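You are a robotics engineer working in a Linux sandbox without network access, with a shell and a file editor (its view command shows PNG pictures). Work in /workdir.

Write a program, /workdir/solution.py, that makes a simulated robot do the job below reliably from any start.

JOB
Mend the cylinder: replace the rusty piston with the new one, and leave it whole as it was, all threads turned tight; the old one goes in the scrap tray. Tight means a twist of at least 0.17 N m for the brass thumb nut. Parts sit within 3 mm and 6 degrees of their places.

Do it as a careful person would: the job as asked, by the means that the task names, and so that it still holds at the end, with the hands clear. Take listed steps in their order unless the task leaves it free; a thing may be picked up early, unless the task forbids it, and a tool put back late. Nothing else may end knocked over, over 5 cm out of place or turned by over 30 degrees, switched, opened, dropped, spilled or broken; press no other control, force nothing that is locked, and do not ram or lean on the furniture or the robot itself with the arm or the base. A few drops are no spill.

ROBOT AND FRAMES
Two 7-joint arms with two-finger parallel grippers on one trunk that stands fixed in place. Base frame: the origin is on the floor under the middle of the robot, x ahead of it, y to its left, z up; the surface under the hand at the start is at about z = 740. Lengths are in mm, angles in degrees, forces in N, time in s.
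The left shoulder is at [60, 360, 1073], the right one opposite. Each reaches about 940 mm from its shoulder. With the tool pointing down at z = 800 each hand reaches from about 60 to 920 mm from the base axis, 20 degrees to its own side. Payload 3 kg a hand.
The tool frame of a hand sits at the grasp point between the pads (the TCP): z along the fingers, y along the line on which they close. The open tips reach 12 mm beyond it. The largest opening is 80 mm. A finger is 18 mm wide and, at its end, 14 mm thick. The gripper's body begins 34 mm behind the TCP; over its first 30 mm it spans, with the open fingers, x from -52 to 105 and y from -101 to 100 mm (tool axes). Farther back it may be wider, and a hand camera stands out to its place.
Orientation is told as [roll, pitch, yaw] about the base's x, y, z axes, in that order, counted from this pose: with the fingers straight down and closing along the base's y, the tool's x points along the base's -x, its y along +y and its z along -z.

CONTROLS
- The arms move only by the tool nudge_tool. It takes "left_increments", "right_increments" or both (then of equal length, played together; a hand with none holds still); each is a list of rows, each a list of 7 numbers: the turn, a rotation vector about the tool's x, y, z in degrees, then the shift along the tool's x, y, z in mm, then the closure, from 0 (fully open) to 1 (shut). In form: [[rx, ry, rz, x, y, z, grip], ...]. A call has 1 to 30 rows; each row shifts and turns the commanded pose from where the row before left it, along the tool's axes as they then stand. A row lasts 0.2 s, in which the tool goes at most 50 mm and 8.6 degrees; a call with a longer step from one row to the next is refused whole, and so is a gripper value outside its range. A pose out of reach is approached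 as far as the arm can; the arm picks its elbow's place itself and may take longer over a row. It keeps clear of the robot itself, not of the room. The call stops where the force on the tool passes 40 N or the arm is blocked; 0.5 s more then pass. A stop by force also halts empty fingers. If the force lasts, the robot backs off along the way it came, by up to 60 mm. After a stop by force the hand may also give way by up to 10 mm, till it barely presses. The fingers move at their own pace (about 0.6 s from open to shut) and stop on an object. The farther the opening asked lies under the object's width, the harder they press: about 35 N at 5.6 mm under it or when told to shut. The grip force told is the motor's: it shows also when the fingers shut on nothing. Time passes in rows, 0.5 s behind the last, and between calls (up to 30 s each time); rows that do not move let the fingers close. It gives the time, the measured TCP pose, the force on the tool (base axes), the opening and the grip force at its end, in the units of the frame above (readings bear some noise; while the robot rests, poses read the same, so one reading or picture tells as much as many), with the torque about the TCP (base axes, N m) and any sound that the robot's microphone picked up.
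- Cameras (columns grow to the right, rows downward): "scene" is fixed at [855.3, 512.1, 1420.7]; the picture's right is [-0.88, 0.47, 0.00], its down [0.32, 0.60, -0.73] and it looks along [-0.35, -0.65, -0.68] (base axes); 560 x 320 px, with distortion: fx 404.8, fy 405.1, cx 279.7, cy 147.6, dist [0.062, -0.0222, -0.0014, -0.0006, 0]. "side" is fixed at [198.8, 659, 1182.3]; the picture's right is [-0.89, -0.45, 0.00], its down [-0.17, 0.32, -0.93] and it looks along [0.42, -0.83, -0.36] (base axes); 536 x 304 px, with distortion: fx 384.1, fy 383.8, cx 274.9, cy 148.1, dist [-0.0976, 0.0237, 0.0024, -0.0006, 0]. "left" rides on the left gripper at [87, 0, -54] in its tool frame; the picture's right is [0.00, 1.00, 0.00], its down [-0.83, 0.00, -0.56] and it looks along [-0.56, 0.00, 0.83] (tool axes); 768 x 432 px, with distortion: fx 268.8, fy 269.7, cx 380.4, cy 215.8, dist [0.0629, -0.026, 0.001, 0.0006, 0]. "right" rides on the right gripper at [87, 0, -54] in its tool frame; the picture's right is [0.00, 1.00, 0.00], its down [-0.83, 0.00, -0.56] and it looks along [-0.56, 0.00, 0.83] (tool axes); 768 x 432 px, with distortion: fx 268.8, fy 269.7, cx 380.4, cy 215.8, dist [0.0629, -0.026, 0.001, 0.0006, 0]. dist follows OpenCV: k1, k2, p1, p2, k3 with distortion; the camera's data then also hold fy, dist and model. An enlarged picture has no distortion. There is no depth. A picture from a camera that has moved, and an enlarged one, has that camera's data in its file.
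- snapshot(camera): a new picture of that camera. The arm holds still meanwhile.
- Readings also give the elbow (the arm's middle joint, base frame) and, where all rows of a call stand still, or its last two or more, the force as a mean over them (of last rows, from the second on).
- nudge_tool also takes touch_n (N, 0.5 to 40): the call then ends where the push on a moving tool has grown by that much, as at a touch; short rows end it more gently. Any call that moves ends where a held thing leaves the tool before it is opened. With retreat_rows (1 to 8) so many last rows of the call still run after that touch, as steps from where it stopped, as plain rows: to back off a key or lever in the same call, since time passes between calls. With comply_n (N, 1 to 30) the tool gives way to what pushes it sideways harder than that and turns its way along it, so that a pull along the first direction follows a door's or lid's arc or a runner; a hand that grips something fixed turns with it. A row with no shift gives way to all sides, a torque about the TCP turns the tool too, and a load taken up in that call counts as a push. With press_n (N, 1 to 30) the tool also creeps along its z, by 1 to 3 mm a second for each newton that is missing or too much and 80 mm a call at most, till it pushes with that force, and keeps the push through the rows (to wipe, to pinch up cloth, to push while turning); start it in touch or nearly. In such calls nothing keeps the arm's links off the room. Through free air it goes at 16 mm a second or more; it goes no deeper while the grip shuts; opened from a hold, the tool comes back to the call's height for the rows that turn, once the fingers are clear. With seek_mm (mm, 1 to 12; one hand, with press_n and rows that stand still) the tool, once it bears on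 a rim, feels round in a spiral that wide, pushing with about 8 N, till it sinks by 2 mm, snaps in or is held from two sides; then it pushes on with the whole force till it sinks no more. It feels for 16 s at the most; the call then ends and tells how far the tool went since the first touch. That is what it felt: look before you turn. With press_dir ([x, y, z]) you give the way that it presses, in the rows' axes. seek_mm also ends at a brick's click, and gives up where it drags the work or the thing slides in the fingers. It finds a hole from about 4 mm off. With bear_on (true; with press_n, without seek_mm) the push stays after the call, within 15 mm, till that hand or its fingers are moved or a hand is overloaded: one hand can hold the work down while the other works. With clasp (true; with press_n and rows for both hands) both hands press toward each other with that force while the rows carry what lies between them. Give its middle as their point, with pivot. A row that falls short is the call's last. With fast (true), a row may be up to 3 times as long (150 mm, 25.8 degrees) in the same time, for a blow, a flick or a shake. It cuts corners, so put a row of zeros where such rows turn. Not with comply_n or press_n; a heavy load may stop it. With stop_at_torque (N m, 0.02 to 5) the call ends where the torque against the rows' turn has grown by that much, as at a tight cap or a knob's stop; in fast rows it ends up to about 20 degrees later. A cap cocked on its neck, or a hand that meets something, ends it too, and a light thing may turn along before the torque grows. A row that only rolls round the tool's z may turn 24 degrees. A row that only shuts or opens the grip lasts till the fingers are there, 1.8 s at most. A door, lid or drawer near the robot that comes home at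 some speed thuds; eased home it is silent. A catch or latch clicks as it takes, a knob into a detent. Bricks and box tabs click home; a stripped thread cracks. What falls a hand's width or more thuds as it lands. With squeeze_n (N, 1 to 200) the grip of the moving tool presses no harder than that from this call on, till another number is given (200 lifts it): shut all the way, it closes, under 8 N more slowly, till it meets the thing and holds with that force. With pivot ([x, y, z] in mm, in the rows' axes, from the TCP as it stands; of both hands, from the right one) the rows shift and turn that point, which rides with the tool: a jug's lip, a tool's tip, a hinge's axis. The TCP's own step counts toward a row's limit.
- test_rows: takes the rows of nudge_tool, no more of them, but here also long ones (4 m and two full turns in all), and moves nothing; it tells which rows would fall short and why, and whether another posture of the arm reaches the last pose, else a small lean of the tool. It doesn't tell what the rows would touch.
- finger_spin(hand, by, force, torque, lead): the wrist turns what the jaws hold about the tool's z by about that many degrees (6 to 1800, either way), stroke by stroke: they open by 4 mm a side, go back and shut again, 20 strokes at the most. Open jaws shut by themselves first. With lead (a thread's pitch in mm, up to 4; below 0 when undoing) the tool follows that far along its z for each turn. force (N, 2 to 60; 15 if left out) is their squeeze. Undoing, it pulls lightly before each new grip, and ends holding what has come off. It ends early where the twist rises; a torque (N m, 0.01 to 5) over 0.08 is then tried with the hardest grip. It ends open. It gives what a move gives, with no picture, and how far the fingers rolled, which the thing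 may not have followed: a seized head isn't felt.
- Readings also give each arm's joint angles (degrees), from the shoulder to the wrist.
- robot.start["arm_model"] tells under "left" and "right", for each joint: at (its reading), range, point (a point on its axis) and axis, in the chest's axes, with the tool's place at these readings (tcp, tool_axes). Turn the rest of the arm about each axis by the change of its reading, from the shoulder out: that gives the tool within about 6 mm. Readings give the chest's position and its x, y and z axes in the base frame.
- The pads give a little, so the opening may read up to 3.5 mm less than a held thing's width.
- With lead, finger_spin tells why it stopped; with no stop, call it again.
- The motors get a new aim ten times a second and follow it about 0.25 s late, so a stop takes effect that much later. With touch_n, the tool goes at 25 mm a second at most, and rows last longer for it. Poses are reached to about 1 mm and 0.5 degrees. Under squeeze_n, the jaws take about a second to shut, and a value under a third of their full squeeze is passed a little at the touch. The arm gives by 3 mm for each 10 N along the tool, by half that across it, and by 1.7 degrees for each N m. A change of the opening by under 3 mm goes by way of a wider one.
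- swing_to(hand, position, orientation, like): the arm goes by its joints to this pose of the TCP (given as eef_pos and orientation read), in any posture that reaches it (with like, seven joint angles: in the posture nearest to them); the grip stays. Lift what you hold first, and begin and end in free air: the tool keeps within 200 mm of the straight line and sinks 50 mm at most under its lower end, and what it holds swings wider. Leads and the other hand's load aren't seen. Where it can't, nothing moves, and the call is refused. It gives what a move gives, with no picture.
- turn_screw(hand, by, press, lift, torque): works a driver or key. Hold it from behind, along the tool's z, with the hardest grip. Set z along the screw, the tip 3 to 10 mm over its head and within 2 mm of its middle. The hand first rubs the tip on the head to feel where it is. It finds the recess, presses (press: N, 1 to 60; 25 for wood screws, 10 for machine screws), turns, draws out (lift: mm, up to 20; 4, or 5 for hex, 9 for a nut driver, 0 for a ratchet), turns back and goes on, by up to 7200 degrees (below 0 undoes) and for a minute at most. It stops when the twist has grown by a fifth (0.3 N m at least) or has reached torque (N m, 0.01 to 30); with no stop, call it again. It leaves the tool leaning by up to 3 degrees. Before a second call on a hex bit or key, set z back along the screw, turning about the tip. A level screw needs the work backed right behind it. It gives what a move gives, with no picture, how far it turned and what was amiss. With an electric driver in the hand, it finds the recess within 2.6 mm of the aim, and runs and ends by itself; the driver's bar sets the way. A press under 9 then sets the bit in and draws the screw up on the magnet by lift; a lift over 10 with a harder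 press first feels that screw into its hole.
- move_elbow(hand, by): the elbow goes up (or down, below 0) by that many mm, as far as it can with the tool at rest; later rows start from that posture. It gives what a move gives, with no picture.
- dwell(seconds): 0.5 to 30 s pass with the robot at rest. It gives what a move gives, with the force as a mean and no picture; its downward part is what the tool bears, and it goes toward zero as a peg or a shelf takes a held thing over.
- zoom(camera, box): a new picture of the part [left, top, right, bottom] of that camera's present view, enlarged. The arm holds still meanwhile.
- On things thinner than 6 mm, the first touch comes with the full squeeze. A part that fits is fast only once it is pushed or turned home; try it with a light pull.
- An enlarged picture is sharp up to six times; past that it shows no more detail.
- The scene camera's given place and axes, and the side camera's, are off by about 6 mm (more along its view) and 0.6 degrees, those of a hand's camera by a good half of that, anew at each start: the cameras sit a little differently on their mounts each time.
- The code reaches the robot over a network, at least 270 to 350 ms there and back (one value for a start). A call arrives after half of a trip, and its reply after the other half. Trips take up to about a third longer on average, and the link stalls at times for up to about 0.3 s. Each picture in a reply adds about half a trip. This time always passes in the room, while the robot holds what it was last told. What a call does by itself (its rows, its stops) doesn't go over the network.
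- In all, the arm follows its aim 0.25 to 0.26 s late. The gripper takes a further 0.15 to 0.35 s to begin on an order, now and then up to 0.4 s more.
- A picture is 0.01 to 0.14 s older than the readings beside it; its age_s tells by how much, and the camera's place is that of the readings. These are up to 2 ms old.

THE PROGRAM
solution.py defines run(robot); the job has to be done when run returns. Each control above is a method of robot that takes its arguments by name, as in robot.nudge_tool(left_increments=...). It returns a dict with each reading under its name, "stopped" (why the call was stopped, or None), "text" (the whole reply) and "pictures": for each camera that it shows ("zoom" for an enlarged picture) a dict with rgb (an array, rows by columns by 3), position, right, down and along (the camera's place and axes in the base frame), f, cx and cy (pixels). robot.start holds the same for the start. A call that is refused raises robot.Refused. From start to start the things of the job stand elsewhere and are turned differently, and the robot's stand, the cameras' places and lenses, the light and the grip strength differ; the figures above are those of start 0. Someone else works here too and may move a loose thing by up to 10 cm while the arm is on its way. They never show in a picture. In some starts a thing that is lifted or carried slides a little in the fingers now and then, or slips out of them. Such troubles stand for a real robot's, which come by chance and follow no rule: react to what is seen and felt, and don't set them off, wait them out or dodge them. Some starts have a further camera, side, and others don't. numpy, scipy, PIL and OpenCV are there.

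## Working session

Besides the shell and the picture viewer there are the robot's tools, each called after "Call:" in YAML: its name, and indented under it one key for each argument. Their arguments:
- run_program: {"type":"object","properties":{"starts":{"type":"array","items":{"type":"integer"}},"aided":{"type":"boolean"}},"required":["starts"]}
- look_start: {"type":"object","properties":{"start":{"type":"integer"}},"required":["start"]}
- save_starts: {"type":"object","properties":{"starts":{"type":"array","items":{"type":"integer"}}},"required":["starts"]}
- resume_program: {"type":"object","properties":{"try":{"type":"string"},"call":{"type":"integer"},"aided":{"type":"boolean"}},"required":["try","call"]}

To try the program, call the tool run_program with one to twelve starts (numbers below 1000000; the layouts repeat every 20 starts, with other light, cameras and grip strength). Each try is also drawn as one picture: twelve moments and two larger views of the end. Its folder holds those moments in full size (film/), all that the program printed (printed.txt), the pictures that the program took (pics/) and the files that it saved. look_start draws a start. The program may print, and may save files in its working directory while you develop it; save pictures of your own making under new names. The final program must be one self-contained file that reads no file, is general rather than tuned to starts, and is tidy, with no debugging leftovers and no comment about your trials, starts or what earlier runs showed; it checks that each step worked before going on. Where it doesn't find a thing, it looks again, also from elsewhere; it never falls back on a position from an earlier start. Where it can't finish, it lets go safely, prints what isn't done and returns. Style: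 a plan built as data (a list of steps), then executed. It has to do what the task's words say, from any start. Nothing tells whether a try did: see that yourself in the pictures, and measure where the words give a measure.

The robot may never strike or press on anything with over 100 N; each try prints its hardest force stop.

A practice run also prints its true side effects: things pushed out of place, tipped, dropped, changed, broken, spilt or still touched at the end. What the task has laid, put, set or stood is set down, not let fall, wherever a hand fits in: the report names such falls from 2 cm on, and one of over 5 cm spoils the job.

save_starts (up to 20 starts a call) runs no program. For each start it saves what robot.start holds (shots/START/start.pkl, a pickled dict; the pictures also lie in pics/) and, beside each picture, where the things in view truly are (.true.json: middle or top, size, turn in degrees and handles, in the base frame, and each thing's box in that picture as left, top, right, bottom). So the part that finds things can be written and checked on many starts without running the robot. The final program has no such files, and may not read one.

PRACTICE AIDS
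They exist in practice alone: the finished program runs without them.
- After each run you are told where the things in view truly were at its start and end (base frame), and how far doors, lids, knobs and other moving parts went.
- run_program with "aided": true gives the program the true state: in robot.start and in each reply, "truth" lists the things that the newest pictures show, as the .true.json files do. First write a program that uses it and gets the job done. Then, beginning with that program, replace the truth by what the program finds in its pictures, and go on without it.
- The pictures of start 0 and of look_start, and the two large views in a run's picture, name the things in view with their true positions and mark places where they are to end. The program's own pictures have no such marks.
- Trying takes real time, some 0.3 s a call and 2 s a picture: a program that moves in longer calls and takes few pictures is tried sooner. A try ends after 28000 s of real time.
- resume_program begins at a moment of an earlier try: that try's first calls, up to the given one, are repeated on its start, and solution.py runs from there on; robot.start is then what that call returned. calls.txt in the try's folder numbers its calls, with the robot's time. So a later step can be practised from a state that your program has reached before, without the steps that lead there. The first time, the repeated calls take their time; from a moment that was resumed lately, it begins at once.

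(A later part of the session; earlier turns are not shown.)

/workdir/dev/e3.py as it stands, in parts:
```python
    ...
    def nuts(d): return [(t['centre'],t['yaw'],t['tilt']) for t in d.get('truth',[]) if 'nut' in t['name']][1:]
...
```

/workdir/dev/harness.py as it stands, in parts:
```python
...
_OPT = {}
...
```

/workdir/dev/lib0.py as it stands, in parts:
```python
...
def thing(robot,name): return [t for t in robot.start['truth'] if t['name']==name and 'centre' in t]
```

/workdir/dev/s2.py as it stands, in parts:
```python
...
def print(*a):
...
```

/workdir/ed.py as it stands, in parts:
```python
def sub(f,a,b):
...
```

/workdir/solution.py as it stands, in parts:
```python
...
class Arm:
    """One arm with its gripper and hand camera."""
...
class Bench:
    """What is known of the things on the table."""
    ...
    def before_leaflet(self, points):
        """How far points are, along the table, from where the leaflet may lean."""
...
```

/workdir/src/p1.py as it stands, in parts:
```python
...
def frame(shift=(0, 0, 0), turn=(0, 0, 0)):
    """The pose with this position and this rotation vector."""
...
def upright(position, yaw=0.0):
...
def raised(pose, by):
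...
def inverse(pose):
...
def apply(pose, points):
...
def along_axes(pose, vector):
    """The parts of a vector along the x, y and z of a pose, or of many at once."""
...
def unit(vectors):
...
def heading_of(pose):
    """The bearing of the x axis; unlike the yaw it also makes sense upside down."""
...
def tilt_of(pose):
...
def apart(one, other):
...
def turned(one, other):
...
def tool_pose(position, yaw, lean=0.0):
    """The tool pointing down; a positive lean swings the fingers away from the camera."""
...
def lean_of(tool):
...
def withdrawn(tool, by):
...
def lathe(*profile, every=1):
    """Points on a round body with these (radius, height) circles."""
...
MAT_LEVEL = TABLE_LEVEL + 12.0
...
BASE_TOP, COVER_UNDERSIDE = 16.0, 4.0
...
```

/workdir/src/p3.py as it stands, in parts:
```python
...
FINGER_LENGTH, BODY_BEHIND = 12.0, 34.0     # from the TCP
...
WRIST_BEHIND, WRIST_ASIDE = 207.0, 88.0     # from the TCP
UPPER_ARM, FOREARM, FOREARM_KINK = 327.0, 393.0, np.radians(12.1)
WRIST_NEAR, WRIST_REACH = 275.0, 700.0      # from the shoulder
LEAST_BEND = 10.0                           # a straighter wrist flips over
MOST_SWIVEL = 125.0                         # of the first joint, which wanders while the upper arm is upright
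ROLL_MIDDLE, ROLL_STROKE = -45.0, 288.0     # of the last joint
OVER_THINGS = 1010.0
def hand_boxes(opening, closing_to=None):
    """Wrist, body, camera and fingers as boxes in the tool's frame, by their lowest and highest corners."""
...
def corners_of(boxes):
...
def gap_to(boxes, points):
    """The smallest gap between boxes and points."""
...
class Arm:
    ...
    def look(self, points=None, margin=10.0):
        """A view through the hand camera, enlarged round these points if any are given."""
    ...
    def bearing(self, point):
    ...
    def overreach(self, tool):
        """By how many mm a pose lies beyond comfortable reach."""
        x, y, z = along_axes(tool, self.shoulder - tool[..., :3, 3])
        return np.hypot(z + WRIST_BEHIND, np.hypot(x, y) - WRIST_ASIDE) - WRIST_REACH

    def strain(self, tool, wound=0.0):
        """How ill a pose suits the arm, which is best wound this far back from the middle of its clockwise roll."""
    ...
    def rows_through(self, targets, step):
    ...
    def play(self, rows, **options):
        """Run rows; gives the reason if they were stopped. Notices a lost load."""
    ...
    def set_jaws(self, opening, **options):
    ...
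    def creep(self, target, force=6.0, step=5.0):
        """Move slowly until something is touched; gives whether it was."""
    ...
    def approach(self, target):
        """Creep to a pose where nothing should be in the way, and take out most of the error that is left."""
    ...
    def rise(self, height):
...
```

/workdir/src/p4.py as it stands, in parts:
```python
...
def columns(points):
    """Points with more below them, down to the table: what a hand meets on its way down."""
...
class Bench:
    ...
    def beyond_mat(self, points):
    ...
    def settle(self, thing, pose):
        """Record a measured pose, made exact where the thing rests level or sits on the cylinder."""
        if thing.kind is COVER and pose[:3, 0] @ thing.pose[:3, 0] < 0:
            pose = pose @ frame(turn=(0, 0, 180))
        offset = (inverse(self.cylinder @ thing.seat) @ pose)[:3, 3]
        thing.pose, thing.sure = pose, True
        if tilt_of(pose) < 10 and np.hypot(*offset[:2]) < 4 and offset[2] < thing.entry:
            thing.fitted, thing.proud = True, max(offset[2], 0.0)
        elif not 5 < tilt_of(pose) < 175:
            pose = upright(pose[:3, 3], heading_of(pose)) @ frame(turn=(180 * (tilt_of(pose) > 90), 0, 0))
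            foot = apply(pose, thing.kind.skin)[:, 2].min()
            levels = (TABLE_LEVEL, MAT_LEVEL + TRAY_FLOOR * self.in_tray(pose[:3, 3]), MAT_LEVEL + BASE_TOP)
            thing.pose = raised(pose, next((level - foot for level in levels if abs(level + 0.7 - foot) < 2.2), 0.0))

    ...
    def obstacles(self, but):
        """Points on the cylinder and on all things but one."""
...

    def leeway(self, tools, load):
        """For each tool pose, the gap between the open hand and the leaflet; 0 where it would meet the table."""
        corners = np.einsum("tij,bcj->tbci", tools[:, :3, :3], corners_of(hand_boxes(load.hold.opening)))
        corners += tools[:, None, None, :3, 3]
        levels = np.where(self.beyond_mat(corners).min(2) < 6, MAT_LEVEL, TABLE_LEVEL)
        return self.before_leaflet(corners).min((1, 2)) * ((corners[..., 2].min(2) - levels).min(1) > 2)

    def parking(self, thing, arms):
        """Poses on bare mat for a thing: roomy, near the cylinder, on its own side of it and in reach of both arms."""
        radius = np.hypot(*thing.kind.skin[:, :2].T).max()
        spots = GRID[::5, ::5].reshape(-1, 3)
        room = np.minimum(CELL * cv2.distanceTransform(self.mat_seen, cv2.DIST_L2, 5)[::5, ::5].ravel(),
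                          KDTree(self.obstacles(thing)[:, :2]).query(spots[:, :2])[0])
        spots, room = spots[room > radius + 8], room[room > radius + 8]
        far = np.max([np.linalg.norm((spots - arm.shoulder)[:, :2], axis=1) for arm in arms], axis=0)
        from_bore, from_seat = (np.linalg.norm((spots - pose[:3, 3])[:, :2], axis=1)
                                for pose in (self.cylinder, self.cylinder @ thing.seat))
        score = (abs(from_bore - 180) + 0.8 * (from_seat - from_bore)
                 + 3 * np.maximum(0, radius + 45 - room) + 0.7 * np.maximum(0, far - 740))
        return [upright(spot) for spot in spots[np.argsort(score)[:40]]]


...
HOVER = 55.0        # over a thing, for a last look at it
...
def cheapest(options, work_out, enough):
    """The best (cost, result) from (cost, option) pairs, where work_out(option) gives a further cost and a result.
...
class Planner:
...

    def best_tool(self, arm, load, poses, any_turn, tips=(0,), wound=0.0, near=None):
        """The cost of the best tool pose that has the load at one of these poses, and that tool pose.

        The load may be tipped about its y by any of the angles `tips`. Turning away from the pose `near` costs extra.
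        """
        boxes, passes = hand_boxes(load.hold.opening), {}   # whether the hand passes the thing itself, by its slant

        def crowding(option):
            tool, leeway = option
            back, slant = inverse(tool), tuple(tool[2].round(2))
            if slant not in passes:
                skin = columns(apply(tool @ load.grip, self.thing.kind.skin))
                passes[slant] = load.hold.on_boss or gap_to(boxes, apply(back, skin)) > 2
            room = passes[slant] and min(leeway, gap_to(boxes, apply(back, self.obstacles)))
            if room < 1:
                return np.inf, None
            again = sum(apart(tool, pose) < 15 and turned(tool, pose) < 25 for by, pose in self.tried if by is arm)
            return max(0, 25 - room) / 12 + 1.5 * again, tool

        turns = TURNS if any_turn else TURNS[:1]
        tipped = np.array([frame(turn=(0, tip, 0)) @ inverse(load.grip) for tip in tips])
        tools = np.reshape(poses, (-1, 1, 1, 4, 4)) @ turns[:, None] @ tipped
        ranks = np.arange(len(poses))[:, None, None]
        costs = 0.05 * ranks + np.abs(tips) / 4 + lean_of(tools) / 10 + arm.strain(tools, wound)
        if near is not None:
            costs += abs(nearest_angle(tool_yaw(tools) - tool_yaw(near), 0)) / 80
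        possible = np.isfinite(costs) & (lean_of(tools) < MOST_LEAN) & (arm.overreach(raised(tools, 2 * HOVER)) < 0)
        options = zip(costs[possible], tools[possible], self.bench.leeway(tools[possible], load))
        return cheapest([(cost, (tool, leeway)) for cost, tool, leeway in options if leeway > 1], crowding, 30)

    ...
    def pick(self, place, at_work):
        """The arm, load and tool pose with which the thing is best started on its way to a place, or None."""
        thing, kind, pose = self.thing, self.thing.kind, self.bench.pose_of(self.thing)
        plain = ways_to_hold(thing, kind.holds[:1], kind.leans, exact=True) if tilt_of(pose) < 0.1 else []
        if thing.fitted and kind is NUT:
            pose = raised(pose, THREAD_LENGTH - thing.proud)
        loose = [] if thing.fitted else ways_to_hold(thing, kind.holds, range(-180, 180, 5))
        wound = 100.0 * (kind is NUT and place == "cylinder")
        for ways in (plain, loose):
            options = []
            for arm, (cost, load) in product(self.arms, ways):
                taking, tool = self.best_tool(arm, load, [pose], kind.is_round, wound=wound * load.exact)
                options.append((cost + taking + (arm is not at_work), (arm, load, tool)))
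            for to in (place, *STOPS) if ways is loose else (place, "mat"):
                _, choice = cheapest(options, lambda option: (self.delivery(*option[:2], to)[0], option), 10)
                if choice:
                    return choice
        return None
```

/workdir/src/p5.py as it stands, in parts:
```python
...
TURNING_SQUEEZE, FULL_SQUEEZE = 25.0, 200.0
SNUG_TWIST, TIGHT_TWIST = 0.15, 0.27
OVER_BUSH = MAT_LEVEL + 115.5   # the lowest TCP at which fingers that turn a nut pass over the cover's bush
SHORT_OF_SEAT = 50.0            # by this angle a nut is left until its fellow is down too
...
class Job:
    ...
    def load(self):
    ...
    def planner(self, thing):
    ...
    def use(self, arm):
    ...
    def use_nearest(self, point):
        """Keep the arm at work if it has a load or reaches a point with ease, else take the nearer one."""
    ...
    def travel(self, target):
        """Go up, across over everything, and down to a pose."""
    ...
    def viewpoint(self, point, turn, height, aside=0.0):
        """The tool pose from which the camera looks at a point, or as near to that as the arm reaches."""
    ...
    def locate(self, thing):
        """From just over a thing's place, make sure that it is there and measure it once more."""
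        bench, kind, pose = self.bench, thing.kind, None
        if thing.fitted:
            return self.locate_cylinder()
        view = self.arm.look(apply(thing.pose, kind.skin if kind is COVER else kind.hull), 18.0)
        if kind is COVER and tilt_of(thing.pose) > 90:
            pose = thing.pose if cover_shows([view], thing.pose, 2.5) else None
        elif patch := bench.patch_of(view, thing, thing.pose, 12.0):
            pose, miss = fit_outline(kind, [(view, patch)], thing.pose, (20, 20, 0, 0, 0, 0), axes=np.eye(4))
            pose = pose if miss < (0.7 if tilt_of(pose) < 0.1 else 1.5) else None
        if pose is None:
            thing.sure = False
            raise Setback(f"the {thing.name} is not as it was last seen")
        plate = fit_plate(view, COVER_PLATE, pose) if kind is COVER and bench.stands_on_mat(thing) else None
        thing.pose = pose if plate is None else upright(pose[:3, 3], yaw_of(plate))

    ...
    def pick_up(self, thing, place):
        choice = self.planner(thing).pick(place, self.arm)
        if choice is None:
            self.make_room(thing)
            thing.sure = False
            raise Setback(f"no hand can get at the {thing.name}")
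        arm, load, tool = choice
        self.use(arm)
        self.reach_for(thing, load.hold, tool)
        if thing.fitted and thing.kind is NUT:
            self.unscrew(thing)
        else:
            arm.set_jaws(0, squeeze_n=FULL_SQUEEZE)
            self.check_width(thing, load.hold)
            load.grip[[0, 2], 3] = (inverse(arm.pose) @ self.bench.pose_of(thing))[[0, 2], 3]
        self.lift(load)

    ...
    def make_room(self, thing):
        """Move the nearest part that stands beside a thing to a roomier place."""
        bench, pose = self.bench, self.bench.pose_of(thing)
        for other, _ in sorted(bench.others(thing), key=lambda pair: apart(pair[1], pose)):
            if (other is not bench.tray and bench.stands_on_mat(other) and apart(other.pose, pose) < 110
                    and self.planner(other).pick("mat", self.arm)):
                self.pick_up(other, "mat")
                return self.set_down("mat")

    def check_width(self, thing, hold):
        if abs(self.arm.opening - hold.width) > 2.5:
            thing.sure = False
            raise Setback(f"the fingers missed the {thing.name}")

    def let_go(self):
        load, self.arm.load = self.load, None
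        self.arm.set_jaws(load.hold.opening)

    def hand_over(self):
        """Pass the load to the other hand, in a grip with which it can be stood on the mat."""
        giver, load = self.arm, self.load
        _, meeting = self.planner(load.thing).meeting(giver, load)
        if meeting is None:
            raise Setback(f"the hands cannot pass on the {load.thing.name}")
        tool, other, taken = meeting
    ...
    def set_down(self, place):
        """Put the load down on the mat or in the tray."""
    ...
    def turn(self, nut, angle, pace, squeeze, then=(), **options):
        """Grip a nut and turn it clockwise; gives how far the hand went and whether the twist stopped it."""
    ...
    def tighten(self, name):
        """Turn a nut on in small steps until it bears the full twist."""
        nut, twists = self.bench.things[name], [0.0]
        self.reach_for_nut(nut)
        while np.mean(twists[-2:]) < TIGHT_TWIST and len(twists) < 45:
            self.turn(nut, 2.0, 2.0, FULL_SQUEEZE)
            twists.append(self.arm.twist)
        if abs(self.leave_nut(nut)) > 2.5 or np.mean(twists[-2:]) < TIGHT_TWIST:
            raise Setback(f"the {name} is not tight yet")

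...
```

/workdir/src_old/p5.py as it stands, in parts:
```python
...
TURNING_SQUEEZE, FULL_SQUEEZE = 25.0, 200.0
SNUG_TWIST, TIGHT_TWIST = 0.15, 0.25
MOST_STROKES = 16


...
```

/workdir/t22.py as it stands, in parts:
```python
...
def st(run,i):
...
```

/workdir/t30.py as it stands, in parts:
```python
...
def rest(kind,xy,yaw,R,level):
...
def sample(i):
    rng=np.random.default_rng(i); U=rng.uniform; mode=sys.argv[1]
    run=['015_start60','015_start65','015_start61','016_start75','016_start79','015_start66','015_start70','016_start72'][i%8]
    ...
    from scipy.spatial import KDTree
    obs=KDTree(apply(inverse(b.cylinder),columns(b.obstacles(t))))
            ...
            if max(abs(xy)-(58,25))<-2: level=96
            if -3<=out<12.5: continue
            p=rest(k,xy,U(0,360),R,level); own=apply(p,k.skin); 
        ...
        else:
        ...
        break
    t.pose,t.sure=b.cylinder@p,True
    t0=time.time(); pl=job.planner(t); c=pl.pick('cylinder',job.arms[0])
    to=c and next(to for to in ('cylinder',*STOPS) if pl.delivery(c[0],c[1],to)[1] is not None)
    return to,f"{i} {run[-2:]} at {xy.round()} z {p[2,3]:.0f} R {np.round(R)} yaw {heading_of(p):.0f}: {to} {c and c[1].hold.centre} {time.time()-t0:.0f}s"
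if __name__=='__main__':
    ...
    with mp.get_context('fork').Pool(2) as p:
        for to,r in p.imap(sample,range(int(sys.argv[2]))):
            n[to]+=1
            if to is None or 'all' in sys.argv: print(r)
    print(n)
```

```bash
cd /workdir && cat ed.py && cat > e_.py <<'EOF'
from ed import sub
# arms keep clear of the other's rest pose
sub('src/p3.py', '''WRIST_NEAR, WRIST_REACH = 275.0, 700.0      # from the shoulder
''', '''WRIST_NEAR, WRIST_REACH = 275.0, 700.0      # from the shoulder
TOOL_NEAR = 400.0                           # along the table; nearer to its shoulder an upright tool is cramped
HANDS_APART = 230.0                         # along the table, for a wrist to pass the resting hand
''')
sub('src/p3.py', '''        """By how many mm a pose lies beyond comfortable reach."""
        x, y, z = along_axes(tool, self.shoulder - tool[..., :3, 3])
        return np.hypot(z + WRIST_BEHIND, np.hypot(x, y) - WRIST_ASIDE) - WRIST_REACH
''', '''        """By how many mm a pose lies beyond comfortable reach, or too near the place where the other hand rests."""
        x, y, z = along_axes(tool, self.shoulder - tool[..., :3, 3])
        from_other = np.linalg.norm(withdrawn(tool, WRIST_BEHIND)[..., :2, 3] - self.rest[:2, 3] * (1, -1), axis=-1)
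        return np.maximum(np.hypot(z + WRIST_BEHIND, np.hypot(x, y) - WRIST_ASIDE) - WRIST_REACH,
                          HANDS_APART - from_other)
''')
sub('src/p4.py', '''        spots, room = spots[room > radius + 8], room[room > radius + 8]
        far = np.max([np.linalg.norm((spots - arm.shoulder)[:, :2], axis=1) for arm in arms], axis=0)
        from_bore, from_seat = (np.linalg.norm((spots - pose[:3, 3])[:, :2], axis=1)
                                for pose in (self.cylinder, self.cylinder @ thing.seat))
        score = (abs(from_bore - 180) + 0.8 * (from_seat - from_bore)
                 + 3 * np.maximum(0, radius + 45 - room) + 0.7 * np.maximum(0, far - 740))
        return [upright(spot) for spot in spots[np.argsort(score)[:40]]]
''', '''        near, far = np.sort([np.linalg.norm((spots - arm.shoulder)[:, :2], axis=1) for arm in arms], axis=0)
        from_bore, from_seat = (np.linalg.norm((spots - pose[:3, 3])[:, :2], axis=1)
                                for pose in (self.cylinder, self.cylinder @ thing.seat))
        score = (abs(from_bore - 180) + 0.8 * (from_seat - from_bore)
                 + 3 * np.maximum(0, radius + 45 - room) + 0.7 * np.maximum(0, far - 740))
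        usable = (room > radius + 8) & (near > TOOL_NEAR)
        return [upright(spot) for spot in spots[usable][np.argsort(score[usable])[:40]]]
''')
# pushing
sub('src/p4.py', '''    def leeway(self, tools, load):
        """For each tool pose, the gap between the open hand and the leaflet; 0 where it would meet the table."""
        corners = np.einsum("tij,bcj->tbci", tools[:, :3, :3], corners_of(hand_boxes(load.hold.opening)))
''', '''    def leeway(self, tools, boxes):
        """For each tool pose, the gap between the hand's boxes and the leaflet; 0 where it would meet the table."""
        corners = np.einsum("tij,bcj->tbci", tools[:, :3, :3], corners_of(boxes))
''')
sub('src/p4.py', '''self.bench.leeway(tools[possible], load))''', '''self.bench.leeway(tools[possible], boxes))''')
sub('src/p4.py', '''            if room < 1:
                return np.inf, None
            again = sum(apart(tool, pose) < 15 and turned(tool, pose) < 25 for by, pose in self.tried if by is arm)
            return max(0, 25 - room) / 12 + 1.5 * again, tool
''', '''            return self.risk(arm, tool, room), tool
''')
sub('src/p4.py', '''    def best_tool(self, arm, load, poses, any_turn, tips=(0,), wound=0.0, near=None):
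''', '''    def risk(self, arm, tool, room):
        """The cost of a tool pose that leaves this much room round the hand; it grows each time that it is tried."""
        if room < 1:
            return np.inf
        again = sum(apart(tool, pose) < 15 and turned(tool, pose) < 25 for by, pose in self.tried if by is arm)
        return max(0, 25 - room) / 12 + 1.5 * again

    def best_tool(self, arm, load, poses, any_turn, tips=(0,), wound=0.0, near=None):
''')
sub('src/p4.py', '''                if choice:
                    return choice
        return None
''', '''                if choice:
                    return choice
        return None

    def ways_out(self, skin):
        """(cost, shift) pairs for sliding the points of a skin over the mat to where they have more room."""
        walls = KDTree(self.obstacles[self.obstacles[:, 2] > skin[:, 2].min() + 5, :2])
        lengths = np.arange(0, 130, 10)
        for way in lathe((1.0, 0.0), every=3):
            places = skin + lengths[:, None, None] * way
            gaps, beyond = walls.query(places[..., :2])[0], self.bench.beyond_mat(places).max(1)
            contact = np.maximum(0, 1 - gaps / 10).mean(1)
            free = np.logical_and.accumulate((contact < contact[0] + 0.03) & (beyond <= max(-15, beyond[0])))
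            costs = np.where(free, lengths / 60 - np.minimum(gaps.min(1), 40) / 6, np.inf)
            if costs.min() < costs[0] - 1:
                yield costs.min(), lengths[costs.argmin()] * way

    def push(self):
        """The arm and the tool's first and last pose with which shut fingers best push the thing free, or None."""
        skin, boxes = apply(self.thing.pose, self.thing.kind.skin), hand_boxes(0)
        solid, tips, tools = columns(skin), corners_of(boxes).reshape(-1, 3), []
        heights = [z for z in (skin[:, 2].min() + 4, MAT_LEVEL + BASE_TOP + 3) if z < skin[:, 2].max() - 4]
        for yaw, lean, height in product(range(0, 360, 30), (0, 20, -20, 40, -40), heights):
            tool = withdrawn(tool_pose((*skin[:, :2].mean(0), 0), yaw, lean), FINGER_LENGTH)
            tools.append(raised(tool, height - apply(tool, tips)[:, 2].min()))

        def crowding(option):
            arm, tool, shift = option
            while gap_to(boxes, apply(inverse(tool), solid)) < 5:
                tool = frame(-3 * unit(shift)) @ tool
            path = np.array([frame(share * (shift + 6 * unit(shift))) @ tool for share in np.linspace(0, 1, 7)])
            gaps = [gap_to(boxes, apply(inverse(pose), self.obstacles)) for pose in path]
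            room = min(*gaps, *self.bench.leeway(path, boxes))
            return self.risk(arm, tool, room) + arm.strain(path).max(), (arm, tool, path[-1])

        options = [(cost + lean_of(tool) / 25 + (tool[2, 3] - MAT_LEVEL) / 15, (arm, tool, shift))
                   for (cost, shift), tool, arm in product(self.ways_out(skin), tools, self.arms)]
        return cheapest(options, crowding, 60)[1]
''')
sub('src/p5.py', '''        """Move the nearest part that stands beside a thing to a roomier place."""
''', '''        """Move the nearest part that stands beside a thing to a roomier place, or else push the thing itself free."""
''')
sub('src/p5.py', '''                return self.set_down("mat")

    def check_width''', '''                return self.set_down("mat")
        if not thing.fitted and (push := self.planner(thing).push()):
            self.push_free(thing, *push)

    def push_free(self, thing, arm, first, last):
        """Slide a thing along with the shut fingers; they stop if it catches."""
        self.tried.append((arm, first))
        self.use(arm)
        arm.set_jaws(0)
        self.travel(raised(first, HOVER))
        arm.approach(first)
        arm.creep(last, 5.0, 3.0)
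        shift = (arm.pose - first)[:3, 3] * (1, 1, 0)
        thing.pose = frame(shift) @ thing.pose
        arm.creep(frame(-6 * unit(shift)) @ arm.pose)

    def check_width''')
sub('src/p5.py', '''            self.make_room(thing)
            thing.sure = False
''', '''            thing.sure = False
            self.make_room(thing)
''')
# tightening
sub('src/p5.py', '''SNUG_TWIST, TIGHT_TWIST = 0.15, 0.27
''', '''SNUG_TWIST, TIGHT_TWIST = 0.15, 0.25
LAST_TURN = 24.0                # more on a tight nut, which takes as much of it as the pads can pass on
''')
sub('src/p5.py', '''            twists.append(self.arm.twist)
''', '''            twists.append(self.arm.twist)
        self.turn(nut, LAST_TURN, 1.5, FULL_SQUEEZE)
''')
sub('src/p5.py', '''"""Turn a nut on in small steps until it bears the full twist."""''', '''"""Turn a nut on in small steps until it bears the twist that makes it tight, and then finger-tight."""''')
EOF
python3 e_.py && python3 build.py && cat t22.py | head -30 && awk 'length>120' src/*.py
```

```text
def sub(f,a,b):
    s=open(f).read(); assert s.count(a)==1,(f,a[:80],s.count(a)); open(f,'w').write(s.replace(a,b))
2082 lines
# planner on saved states
from t10 import *
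from t10 import _p,_ld
import glob,sys,cProfile,pstats
def st(run,i):
    s=int(run.split('start')[1])%20
    job=mk(s); d=pickle.load(open(f'runs/{run}/state_{i}.pkl','rb'))[2]
    job.bench.__dict__.update({k:v for k,v in d['bench'].items() if k in job.bench.__dict__})
    for n,t in d['things'].items(): job.bench.things[n].__dict__.update(t)
    return job
if __name__=='__main__':
    for run in ('012_start35','012_start39','014_start55'):
        job=st(run,7); b=job.bench; p=b.things['new piston']
        print(run,_p(p.pose),'leaflet',_p(b.leaflet),'mat',_p(b.mat),b.mat_half)
        show(job,p,'cylinder')
    job=mk(0); b=job.bench; p=b.things['new piston']
    p.pose=lying((560,-100,752+19.5),NEW_PISTON,90,98)
    cProfile.run("show(job,p,'cylinder')",'/tmp/prof'); pstats.Stats('/tmp/prof').sort_stats('cumtime').print_stats(14)
```

```bash
cd /workdir && cat > e_.py <<'EOF'
from ed import sub
sub('src/p5.py', '''            thing.sure = False
            self.make_room(thing)
''', '''            self.make_room(thing)
            thing.sure = False
''')
sub('src/p5.py', '''        self.tried.append((arm, first))
        self.use(arm)
''', '''        thing.sure = False
        self.tried.append((arm, first))
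        self.use(arm)
''')
sub('t30.py', '''    return to,f"{i}''', '''    if to is None:
        t1=time.time(); ps=pl.push(); to='NOTHING' if not ps else 'push'
        note=f" | ways {len(list(pl.ways_out(apply(t.pose,k.skin))))} {time.time()-t1:.1f}s"+(f" {ps[0].name} from {apply(inverse(b.cylinder),ps[1][:3,3]).round()} by {(inverse(b.cylinder)@(ps[2]-ps[1]))[:2,3].round()} lean {lean_of(ps[1]):.0f}" if ps else '')
    else: note=''
    return to,f"{i}''')
sub('t30.py', '''{time.time()-t0:.0f}s"''', '''{time.time()-t0:.0f}s"+note''')
sub('t30.py', '''if to is None or''', '''if to in ('push','NOTHING') or''')
sub('t30.py', '''            if -3<=out<12.5: continue''', '''            if -3<=out<12.5 or 'tight' in sys.argv and not 12.5<=out<17: continue''')
EOF
python3 e_.py && python3 build.py && time python3 t30.py nut 120 && time python3 t30.py nut 60 tight
```

```text
2083 lines
21 66 at [26. 77.] z 12 R [ 0 90  0] yaw 152: NOTHING None 8s | ways 11 6.7s
23 72 at [-60. -45.] z 31 R [180   0   0] yaw -102: NOTHING None 9s | ways 13 8.3s
35 75 at [-67.  77.] z 12 R [ 0 90  0] yaw 129: push None 9s | ways 12 7.4s left from [-93.  55.  34.] by [37. 42.] lean 20
39 72 at [33. 42.] z 16 R [0 0 0] yaw -123: NOTHING None 8s | ways 10 6.5s
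44 79 at [-96.  48.] z 12 R [ 0 90  0] yaw -36: push None 7s | ways 11 5.4s left from [-63.  49.  34.] by [-46.   6.] lean 40
46 70 at [26. 44.] z 28 R [ 0 90  0] yaw -176: NOTHING None 6s | ways 8 4.5s
50 61 at [97. 13.] z 12 R [ 0 90  0] yaw -39: push None 8s | ways 11 6.4s right from [79.  7. 34.] by [43. 15.] lean 40
51 75 at [-39. -39.] z 31 R [180   0   0] yaw 80: NOTHING None 7s | ways 10 6.2s
53 66 at [38. 80.] z 12 R [ 0 90  0] yaw -83: NOTHING None 7s | ways 11 6.0s
60 79 at [-95. -71.] z 0 R [0 0 0] yaw -3: NOTHING None 4s | ways 10 3.2s
72 60 at [-99. -43.] z 12 R [ 0 90  0] yaw 41: push None 7s | ways 12 6.2s left from [-80. -70.  34.] by [-42.  51.] lean 20
79 72 at [-93. -66.] z 12 R [ 0 90  0] yaw 45: NOTHING None 6s | ways 9 4.8s
93 66 at [96. 80.] z 12 R [ 0 90  0] yaw 54: push None 11s | ways 16 9.0s left from [109.  49.  19.] by [-6. 36.] lean 40
98 61 at [-21. -55.] z 31 R [180   0   0] yaw 8: NOTHING None 8s | ways 12 7.4s
101 66 at [-28.  46.] z 16 R [0 0 0] yaw -147: NOTHING None 7s | ways 9 5.7s
103 72 at [-55. -51.] z 31 R [180   0   0] yaw -50: NOTHING None 8s | ways 12 7.0s
106 61 at [-7. 74.] z 12 R [ 0 90  0] yaw 50: push None 8s | ways 11 6.1s left from [25. 67. 34.] by [-87.  41.] lean 40
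108 79 at [-30. -42.] z 28 R [ 0 90  0] yaw 27: NOTHING None 7s | ways 9 5.4s
114 61 at [-68. -78.] z 15 R [180   0   0] yaw -159: NOTHING None 4s | ways 13 3.8s
116 79 at [-95. -36.] z 12 R [ 0 90  0] yaw -19: NOTHING None 6s | ways 8 4.7s
Counter({'other hand': 51, 'mat, as it lies': 25, 'mat': 19, 'NOTHING': 14, 'push': 6, 'cylinder': 5})
5 66 at [-13.  76.] z 12 R [ 0 90  0] yaw -37: push None 8s | ways 12 7.0s right from [-33.  56.  34.] by [27. 37.] lean 40
6 70 at [60. 76.] z 12 R [ 0 90  0] yaw 54: push None 8s | ways 12 6.3s right from [27. 82. 19.] by [76.  4.] lean 40
13 66 at [55. 77.] z 0 R [0 0 0] yaw -166: NOTHING None 4s | ways 11 3.2s
16 60 at [-44.  73.] z 15 R [180   0   0] yaw 108: NOTHING None 3s | ways 9 2.6s
17 65 at [-96. -44.] z 12 R [ 0 90  0] yaw 30: push None 8s | ways 12 6.6s right from [-69. -63.  34.] by [-48.  29.] lean 20
24 60 at [-94.  48.] z 12 R [ 0 90  0] yaw -143: push None 6s | ways 9 4.6s left from [-74.  70.  34.] by [-43. -36.] lean 20
25 65 at [36. 75.] z 12 R [ 0 90  0] yaw 141: push None 7s | ways 11 5.4s left from [42. 57. 34.] by [-11.  45.] lean 40
31 72 at [-40. -77.] z 15 R [180   0   0] yaw -57: NOTHING None 4s | ways 10 3.3s
34 61 at [ 4. 74.] z 12 R [ 0 90  0] yaw -32: push None 7s | ways 10 5.9s left from [29. 60. 34.] by [-58.  49.] lean 40
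35 75 at [-67.  77.] z 12 R [ 0 90  0] yaw 129: push None 10s | ways 12 8.0s left from [-93.  55.  34.] by [37. 42.] lean 20
42 61 at [-67. -76.] z 15 R [180   0   0] yaw 32: NOTHING None 4s | ways 12 3.4s
44 79 at [-96.  48.] z 12 R [ 0 90  0] yaw -36: push None 7s | ways 11 5.9s left from [-63.  49.  34.] by [-46.   6.] lean 40
46 70 at [-70.  75.] z 12 R [ 0 90  0] yaw 130: push None 8s | ways 12 7.2s right from [-38.  85.  19.] by [-66.  -4.] lean 40
48 60 at [-95. -19.] z 12 R [ 0 90  0] yaw -143: push None 9s | ways 12 7.2s left from [-75. -31.  34.] by [-43.  16.] lean 40
50 61 at [-85. -77.] z 15 R [180   0   0] yaw -128: NOTHING None 6s | ways 15 4.9s
51 75 at [-39. -75.] z 12 R [ 0 90  0] yaw -65: push None 9s | ways 12 7.6s right from [  9. -77.  19.] by [-96.  -6.] lean 20
54 70 at [-95. -34.] z 12 R [ 0 90  0] yaw -137: push None 9s | ways 11 7.3s left from [-88.  -1.  34.] by [-30. -59.] lean 40
Counter({'other hand': 22, 'push': 12, 'mat, as it lies': 9, 'mat': 8, 'NOTHING': 5, 'cylinder': 4})
real	6m33.641s
user	12m59.495s
sys	0m0.228s

real	2m22.632s
user	4m40.657s
sys	0m0.193s
```

```bash
cd /workdir && time python3 t30.py cover 80 && time python3 t30.py piston 60
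```

```text
23 72 at [ -63. -106.] z 26 R [180.   0.   0.] yaw -164: NOTHING None 1s | ways 0 0.1s
47 72 at [113.  45.] z 28 R [199.   5.   0.] yaw -67: push None 6s | ways 11 5.3s left from [ 56. 107.  16.] by [ 58. -63.] lean 0
55 72 at [ -21. -108.] z 26 R [180.   0.   0.] yaw -160: NOTHING None 1s | ways 0 0.1s
58 61 at [-106.  -74.] z 26 R [180.   0.   0.] yaw -56: push None 6s | ways 7 4.3s right from [-52. -70.  31.] by [-26.  -2.] lean 0
63 72 at [ -52. -103.] z 26 R [180.   0.   0.] yaw -23: NOTHING None 1s | ways 0 0.1s
Counter({'mat': 39, 'other hand': 17, 'mat, as it lies': 16, 'cylinder': 3, 'NOTHING': 3, 'push': 2})
31 72 at [-107. -103.] z 24 R [  0. 101.   0.] yaw 94: push None 2s | ways 4 1.8s right from [-227. -163.   19.] by [35.  8.] lean 20
42 61 at [-67. -83.] z 24 R [  0. 101.   0.] yaw 119: push None 5s | ways 12 4.4s right from [-170.  -54.   19.] by [ 78. -37.] lean 20
Counter({'other hand': 44, 'mat': 14, 'push': 2})
real	1m3.639s
user	2m4.716s
sys	0m0.189s

real	1m35.200s
user	3m8.562s
sys	0m0.106s
```

```bash
cd /workdir && cat > e_.py <<'EOF'
from ed import sub
sub('src/p4.py', '''            pose = upright(pose[:3, 3], heading_of(pose)) @ frame(turn=(180 * (tilt_of(pose) > 90), 0, 0))
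''', '''            heading = heading_of(self.cylinder if thing.kind.is_round else pose)    # so the jaws can line up with it
            pose = upright(pose[:3, 3], heading) @ frame(turn=(180 * (tilt_of(pose) > 90), 0, 0))
''')
sub('t30.py', '''    t.pose,t.sure=b.cylinder@p,True
''', '''    t.pose,t.sure=b.cylinder@p,True
    b.settle(t,t.pose)
''')
sub('t30.py', '''range(int(sys.argv[2]))''', '''eval(sys.argv[2]) if ',' in sys.argv[2] else range(int(sys.argv[2]))''')
EOF
python3 e_.py && python3 build.py && time python3 t30.py nut 21,23,39,46,51,53,60,79,98,101,103,108,114,116 all && time python3 t30.py nut 13,16,31,42,50 tight all; nproc
```

```text
2084 lines
21 66 at [26. 77.] z 12 R [ 0 90  0] yaw 152: NOTHING None 6s | ways 11 5.4s
23 72 at [-60. -45.] z 31 R [180   0   0] yaw -102: NOTHING None 7s | ways 13 6.6s
39 72 at [33. 42.] z 16 R [0 0 0] yaw -123: NOTHING None 6s | ways 10 4.8s
46 70 at [26. 44.] z 28 R [ 0 90  0] yaw -176: NOTHING None 5s | ways 8 4.0s
51 75 at [-39. -39.] z 31 R [180   0   0] yaw 80: NOTHING None 6s | ways 10 4.8s
53 66 at [38. 80.] z 12 R [ 0 90  0] yaw -83: NOTHING None 6s | ways 11 5.2s
60 79 at [-95. -71.] z 0 R [0 0 0] yaw -3: NOTHING None 3s | ways 10 2.4s
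79 72 at [-93. -66.] z 12 R [ 0 90  0] yaw 45: NOTHING None 5s | ways 9 4.4s
98 61 at [-21. -55.] z 31 R [180   0   0] yaw 8: NOTHING None 7s | ways 12 6.0s
101 66 at [-28.  46.] z 16 R [0 0 0] yaw -147: NOTHING None 5s | ways 9 4.5s
103 72 at [-55. -51.] z 31 R [180   0   0] yaw -50: NOTHING None 7s | ways 12 6.2s
108 79 at [-30. -42.] z 28 R [ 0 90  0] yaw 27: NOTHING None 6s | ways 9 4.9s
114 61 at [-68. -78.] z 15 R [180   0   0] yaw -159: NOTHING None 4s | ways 13 3.4s
116 79 at [-95. -36.] z 12 R [ 0 90  0] yaw -19: NOTHING None 5s | ways 8 4.0s
Counter({'NOTHING': 14})
13 66 at [55. 77.] z 0 R [0 0 0] yaw -166: NOTHING None 4s | ways 11 2.9s
16 60 at [-44.  73.] z 15 R [180   0   0] yaw 108: other hand (0, 0, 7.0) 2s
31 72 at [-40. -77.] z 15 R [180   0   0] yaw -57: NOTHING None 3s | ways 11 2.8s
42 61 at [-67. -76.] z 15 R [180   0   0] yaw 32: NOTHING None 4s | ways 12 3.1s
50 61 at [-85. -77.] z 15 R [180   0   0] yaw -128: NOTHING None 4s | ways 15 3.9s
Counter({'NOTHING': 4, 'other hand': 1})
2
real	0m41.072s
user	1m19.331s
sys	0m0.117s

real	0m10.125s
user	0m17.405s
sys	0m0.071s
```

```bash
cd /workdir && cat > t31.py <<'EOF'
import sys
from t30 import *
import t30
import solution as S
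def variant(args):
    i,v=args
    if v=='noleaf': Bench.before_leaflet=lambda self,p: np.full(np.shape(p)[:-1],200.0)
    if v=='noreach': Arm.strain=lambda self,tool,wound=0.0: np.zeros(tool.shape[:-2]); Arm.overreach=lambda self,tool: np.full(tool.shape[:-2],-100.0)
    return v,sample(i)[1].split('|')[0]
for run in ['015_start60','015_start65','015_start61','016_start75','016_start79','015_start66','015_start70','016_start72']:
    b=st(run,9).bench; print(run[-2:],b.cylinder[:2,3].round(),round(heading_of(b.cylinder)),'leaflet gap',b.before_leaflet(b.cylinder[:3,3]).round())
with mp.get_context('fork').Pool(2,maxtasksperchild=1) as p:
    for r in p.imap(variant,[(i,v) for i in eval(sys.argv[2]) for v in ('noleaf','noreach')]): print(*r)
EOF
sed -n 1,25p t10.py; time python3 t31.py nut 21,23,39,46,51,53,60,79,98,101,103,108,114,116
```

```text
# offline planner test
import time,pickle,numpy as np
exec(open('solution.py').read())
class R: pass
def mk(s):
    r=R(); r.start=pickle.load(open(f'shots/{s}/start.pkl','rb')); job=Job(r)
    from truth import truth
    b=job.bench
    for t in truth(s):
        n=t['name']
        if n=='demonstration cylinder': b.cylinder=upright((*t['centre'][:2],MAT_LEVEL),t['yaw'])
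        if n=='scrap tray': b.tray.pose=upright((*t['centre'][:2],MAT_LEVEL),t['yaw'])
        if n=='new piston': b.things[n].pose=upright((*t['centre'][:2],MAT_LEVEL),0)
        if n=='cylinder service board':
            b.mat=upright((*t['centre'][:2],MAT_LEVEL),t['yaw']+90); b.mat_half=np.array([158,398.])
    b.mat_seen=(b.beyond_mat(GRID)<0).astype(np.uint8)
    return job
def show(job,thing,place):
    t=time.time(); pl=job.planner(thing); c=pl.pick(place,job.arms[0])
    print(thing.name,place,f'{time.time()-t:.1f}s', c and (c[0].name,_p(c[2]),_ld(c[1])))
    if c:
        for to in (place,'mat','other hand'):
            cost,r=pl.delivery(c[0],c[1],to)
            if r is not None:
                print('     ',to,round(cost,2),_p(r) if to!='other hand' else (_p(r[0]),r[0][:3,2],_p(r[1]),r[1][:3,2],_ld(r[2]))); break
60 [517.  31.] 80 leaflet gap 252.0
65 [544.  12.] 121 leaflet gap 245.0
61 [665.   9.] 115 leaflet gap 248.0
75 [528.  39.] 101 leaflet gap 257.0
79 [ 515. -139.] 68 leaflet gap 265.0
66 [540. 240.] 81 leaflet gap 183.0
70 [528.  -7.] 57 leaflet gap 214.0
72 [682.  80.] 92 leaflet gap 201.0
noleaf 21 66 at [26. 77.] z 12 R [ 0 90  0] yaw 152: NOTHING None 6s 
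noreach 21 66 at [26. 77.] z 12 R [ 0 90  0] yaw 152: mat, as it lies (0, 0, 7.5) 14s
noleaf 23 72 at [-60. -45.] z 31 R [180   0   0] yaw -102: NOTHING None 7s 
noreach 23 72 at [-60. -45.] z 31 R [180   0   0] yaw -102: other hand (0, 0, 6.0) 2s
noleaf 39 72 at [33. 42.] z 16 R [0 0 0] yaw -123: NOTHING None 6s 
noreach 39 72 at [33. 42.] z 16 R [0 0 0] yaw -123: push None 5s 
noleaf 46 70 at [26. 44.] z 28 R [ 0 90  0] yaw -176: NOTHING None 6s 
noreach 46 70 at [26. 44.] z 28 R [ 0 90  0] yaw -176: NOTHING None 5s 
noleaf 51 75 at [-39. -39.] z 31 R [180   0   0] yaw 80: NOTHING None 6s 
noreach 51 75 at [-39. -39.] z 31 R [180   0   0] yaw 80: NOTHING None 6s 
noleaf 53 66 at [38. 80.] z 12 R [ 0 90  0] yaw -83: NOTHING None 7s 
noreach 53 66 at [38. 80.] z 12 R [ 0 90  0] yaw -83: other hand (0, 0, 9.25) 3s
noleaf 60 79 at [-95. -71.] z 0 R [0 0 0] yaw -3: NOTHING None 3s 
noreach 60 79 at [-95. -71.] z 0 R [0 0 0] yaw -3: NOTHING None 3s 
noleaf 79 72 at [-93. -66.] z 12 R [ 0 90  0] yaw 45: NOTHING None 5s 
noreach 79 72 at [-93. -66.] z 12 R [ 0 90  0] yaw 45: mat, as it lies (0, 0, 6.0) 2s
noleaf 98 61 at [-21. -55.] z 31 R [180   0   0] yaw 8: NOTHING None 7s 
noreach 98 61 at [-21. -55.] z 31 R [180   0   0] yaw 8: other hand (0, 0, 7.0) 3s
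noleaf 101 66 at [-28.  46.] z 16 R [0 0 0] yaw -147: NOTHING None 6s 
noreach 101 66 at [-28.  46.] z 16 R [0 0 0] yaw -147: NOTHING None 5s 
noleaf 103 72 at [-55. -51.] z 31 R [180   0   0] yaw -50: NOTHING None 7s 
noreach 103 72 at [-55. -51.] z 31 R [180   0   0] yaw -50: other hand (0, 0, 7.0) 3s
noleaf 108 79 at [-30. -42.] z 28 R [ 0 90  0] yaw 27: NOTHING None 6s 
noreach 108 79 at [-30. -42.] z 28 R [ 0 90  0] yaw 27: NOTHING None 6s 
noleaf 114 61 at [-68. -78.] z 15 R [180   0   0] yaw -159: NOTHING None 4s 
noreach 114 61 at [-68. -78.] z 15 R [180   0   0] yaw -159: other hand (0, 0, 7.0) 2s
noleaf 116 79 at [-95. -36.] z 12 R [ 0 90  0] yaw -19: NOTHING None 5s 
noreach 116 79 at [-95. -36.] z 12 R [ 0 90  0] yaw -19: push None 4s 
real	1m12.883s
user	2m24.233s
sys	0m0.431s
```

```bash
cd /workdir && grep "^STEP" runs/030_start200/log.txt | head -8; grep -n -E "slipped|^STEP" runs/030_start211/log.txt | head; sed -n 112,131p runs/030_start211/log.txt | cut -c1-200; cat build.py; grep -c DROP runs/030_start200/log.txt; grep "^STEP" runs/027_start143/log.txt | head -8
```

```text
STEP 0 at call 0: find the cylinder and the tray
STEP 1 at call 3: calibrate the hand cameras
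STEP 2 at call 24: find the new piston
STEP 3 at call 36: take off the first nut
STEP 4 at call 154: take off the second nut
STEP 5 at call 198: take off the cover
STEP 6 at call 216: put the rusty piston in the tray
STEP 7 at call 265: fit the new piston
1:STEP 0 at call 0: find the cylinder and the tray
17:STEP 1 at call 5: calibrate the hand cameras
51:STEP 2 at call 26: find the new piston
71:STEP 3 at call 38: take off the first nut
124:Setback while trying to take off the first nut: the first nut slipped out of the fingers.
  #68 t150.4 l n1 {'touch_n': 6.0} p[703.5, 185.5, 868.3] o[0.0, 0.0, 154.8] F[0.1, -0.4, -0.8] Tz0.03 op32.8 J[-16, 41, 36, 98, -30, 50, -172] E[323, 382, 1264]
  #69 t151.4 l n1 {'touch_n': 6.0} p[702.9, 184.7, 868.9] o[0.0, 0.0, 154.3] F[-0.5, 0.3, -0.2] Tz0.02 op32.8 J[-16, 41, 36, 99, -31, 50, -172] E[323, 384, 1266]
  #70 t156.7 l n18 {'squeeze_n': 25.0} p[702.5, 184.1, 872.6] o[0.0, 0.0, 83.7] F[0.02, -0.11, -0.51] Tz-0.02 op24.6 J[30, 35, -17, 100, 13, 47, 91] E[286, 254, 1286]
     turn: -289.4  proud 6.08 twist -0.02 
  #71 t158.4 l n4 {'squeeze_n': 200.0} p[702.7, 184.2, 874.4] o[0.0, 0.0, 83.7] F[0.05, 0.0, -0.5] Tz0.03 op24.0 J[30, 35, -17, 100, 13, 47, 91] E[286, 256, 1285]
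  #72 t160.0 l n4 {'touch_n': 9.0} p[702.2, 184.8, 885.4] o[0.0, 0.0, 83.7] F[0.2, -0.3, -0.5] Tz0.01 op24.0 J[30, 34, -17, 100, 13, 48, 91] E[281, 258, 1290]
  #73 zoom {'camera': 'left', 'box': [292, 221, 468, 395]}
     TRUTH brass thumb nut (703.0, 185.0, 878.0) 0 1.0
     TRUTH scrap tray (712.0, -70.0, 767.0) 0 -91.0
     fit_outline: brass n1 [701.99 184.88 870.62] yaw 83.71 tilt 0.1 miss 0.03 d [-0.01  0.03  0.01] 
     see_grip: [-0.02  0.01 14.99] vs grip [-0.  0. 15.] turn [-0.    0.08  0.  ] 
  #74 t163.4 l n15  p[626.3, 92.3, 894.0] o[0.0, 0.4, 47.3] F[-1.4, -0.6, -0.4] Tz-0.02 op0.0 J[34, 26, -9, 110, 6, 44, 68] E[247, 250, 1322] STOP stopped in row 10 (left hand): the held thing left th
Setback while trying to take off the first nut: the first nut slipped out of the fingers.
  #75 t164.8 l n1  p[627.1, 93.6, 893.8] o[0.0, 0.3, 47.5] F[-0.08, -0.08, -0.24] Tz0.0 op9.9 J[34, 26, -10, 110, 6, 44, 68] E[247, 250, 1322]
  #76 t165.8 l n1  p[626.6, 93.9, 908.9] o[0.0, 0.3, 47.5] F[1.1, 0.2, -0.1] Tz0.03 op9.9 J[34, 25, -10, 110, 6, 46, 69] E[241, 256, 1325]
  #77 t167.7 l n5  p[508.2, 61.0, 1012.2] o[-0.2, -0.1, 14.5] F[1.3, -0.1, -0.6] Tz-0.01 op9.9 J[38, 2, -4, 125, 0, 52, 48] E[137, 306, 1386]
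  #78 snapshot {'camera': 'left'}
     TRUTH brass thumb nut (725.0, 105.0, 765.0) 90 -179.0
     candidates: first nut  
  #79 t171.2 l n11  p[573.4, 202.9, 1006.5] o[-0.2, 0.3, -65.4] F[-0.6, 0.4, 0.2] Tz-0.01 op9.9 J[27, 2, -10, 125, 0, 52, -49] E[153, 331, 1384]
"""python3 build.py [final] [from=RUN:STEP] [until=N] [extra=dev/x.py] [skip=1,2]"""
import sys,glob,pickle,base64,zlib
a=dict((x.split('=')+[1])[:2] for x in sys.argv[1:])
s=''.join(open(f).read() for f in sorted(glob.glob('src/p*.py')))
if 'final' not in a:
    s+=open('dev/harness.py').read()
    if 'from' in a:
        r,i=a['from'].split(':'); f=glob.glob(f'runs/{r}*/state_{i}.pkl')[0]; raw=open(f,'rb').read()
        s+=f'_OPT["state"]={base64.b64encode(zlib.compress(raw))!r}\n'; print(f,'call',pickle.loads(raw)[1])
    if 'until' in a: s+=f'_OPT["until"]={a["until"]}\n'
    if 'skip' in a: s+=f'_OPT["skip"]=[{a["skip"]}]\n'
    if 'extra' in a: s+=open(a['extra']).read()
compile(s,'solution.py','exec'); open('solution.py','w').write(s); print(len(s.splitlines()),'lines')
4
STEP 0 at call 0: find the cylinder and the tray
STEP 1 at call 3: calibrate the hand cameras
STEP 2 at call 24: find the new piston
STEP 3 at call 36: take off the first nut
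STEP 4 at call 70: take off the second nut
STEP 5 at call 103: take off the cover
STEP 6 at call 120: put the rusty piston in the tray
STEP 7 at call 145: fit the new piston
```

```bash
cd /workdir && cat > dev/e8.py <<'EOF'


def _true(job, name, near):
    job.arm.look(near + lathe((40.0, 0)), 22.0)
    ts = [t for t in _OPT["spy"].last_truth if t["name"] == name and "centre" in t]
    t = min(ts, key=lambda t: np.linalg.norm(t["centre"] - near))
    return np.array(t["centre"], float), t["tilt"], t["yaw"]


def _drag(job, name, near, up, lean, way, press, offset=0.0):
    job.use_nearest(near)
    arm = job.arm
    job.travel(job.viewpoint(near, 0, near[2] + 120))
    c0, *r0 = _true(job, name, near)
    yaw = arm.bearing(c0)
    d = upright((0, 0, 0), yaw + way)[:3, 0]
    tool = tool_pose((0, 0, 0), yaw, lean)
    pts = apply(tool, corners_of(hand_boxes(0)).reshape(-1, 3) * (9 / 9.5, 1, 1))
    low = pts[pts[:, 2] < pts[:, 2].min() + 0.1].mean(0)
    tool = frame(c0 + (0, 0, up) + offset * d - low) @ tool
    arm.set_jaws(0)
    job.travel(raised(tool, 30))
    arm.approach(raised(tool, 6))
    touched = arm.creep(raised(tool, -6), 2.0, 1.0)
    z, f = arm.pose[2, 3] - tool[2, 3], arm.force.copy()
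    rows = arm.rows_through([frame(25 * d) @ arm.pose], 3.0)
    if press:
        stop = arm.play(rows, press_n=press, press_dir=(-arm.pose[2, :3]).tolist())
    else:
        stop = arm.play(arm.rows_through([raised(arm.pose, -1.5), raised(frame(25 * d) @ arm.pose, -1.5)], 3.0))
    f2, moved = arm.force.copy(), arm.pose[:3, 3] - tool[:3, 3]
    arm.rise(arm.pose[2, 3] + 40)
    job.travel(job.viewpoint(c0, 0, c0[2] + 120))
    c1, *r1 = _true(job, name, c0)
    print(f"DRAG {name} lean {lean} way {way} press {press}: touch {touched} {z:.1f} F{f} -> F{f2} hand {moved} thing {c1 - c0} {r0} {r1} {stop or ''}")
    return c1


def _before(job):
    b = job.bench
    near = b.nuts[0].pose[:3, 3] + (0, 0, 7)
    for lean, way, press in ((0, 90, 5.0), (25, 270, 5.0), (25, 0, 0), (25, 180, 8.0), (0, 0, 0)):
        near = _drag(job, "brass thumb nut", near, 7.5, lean, way, press)
    near = b.cover.pose[:3, 3] + (0, 0, 13)
    for lean, way, press in ((0, 90, 8.0), (25, 270, 8.0), (25, 0, 14.0), (25, 180, 0)):
        near = _drag(job, "cylinder cover", near, 13, lean, way, press)


_OPT["before"], _OPT["until"] = _before, 7
_OPT["skip"] = [6]
EOF
python3 build.py from=027_start143:6 extra=dev/e8.py
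```

```text
runs/027_start143/state_6.pkl call 120
2135 lines
```

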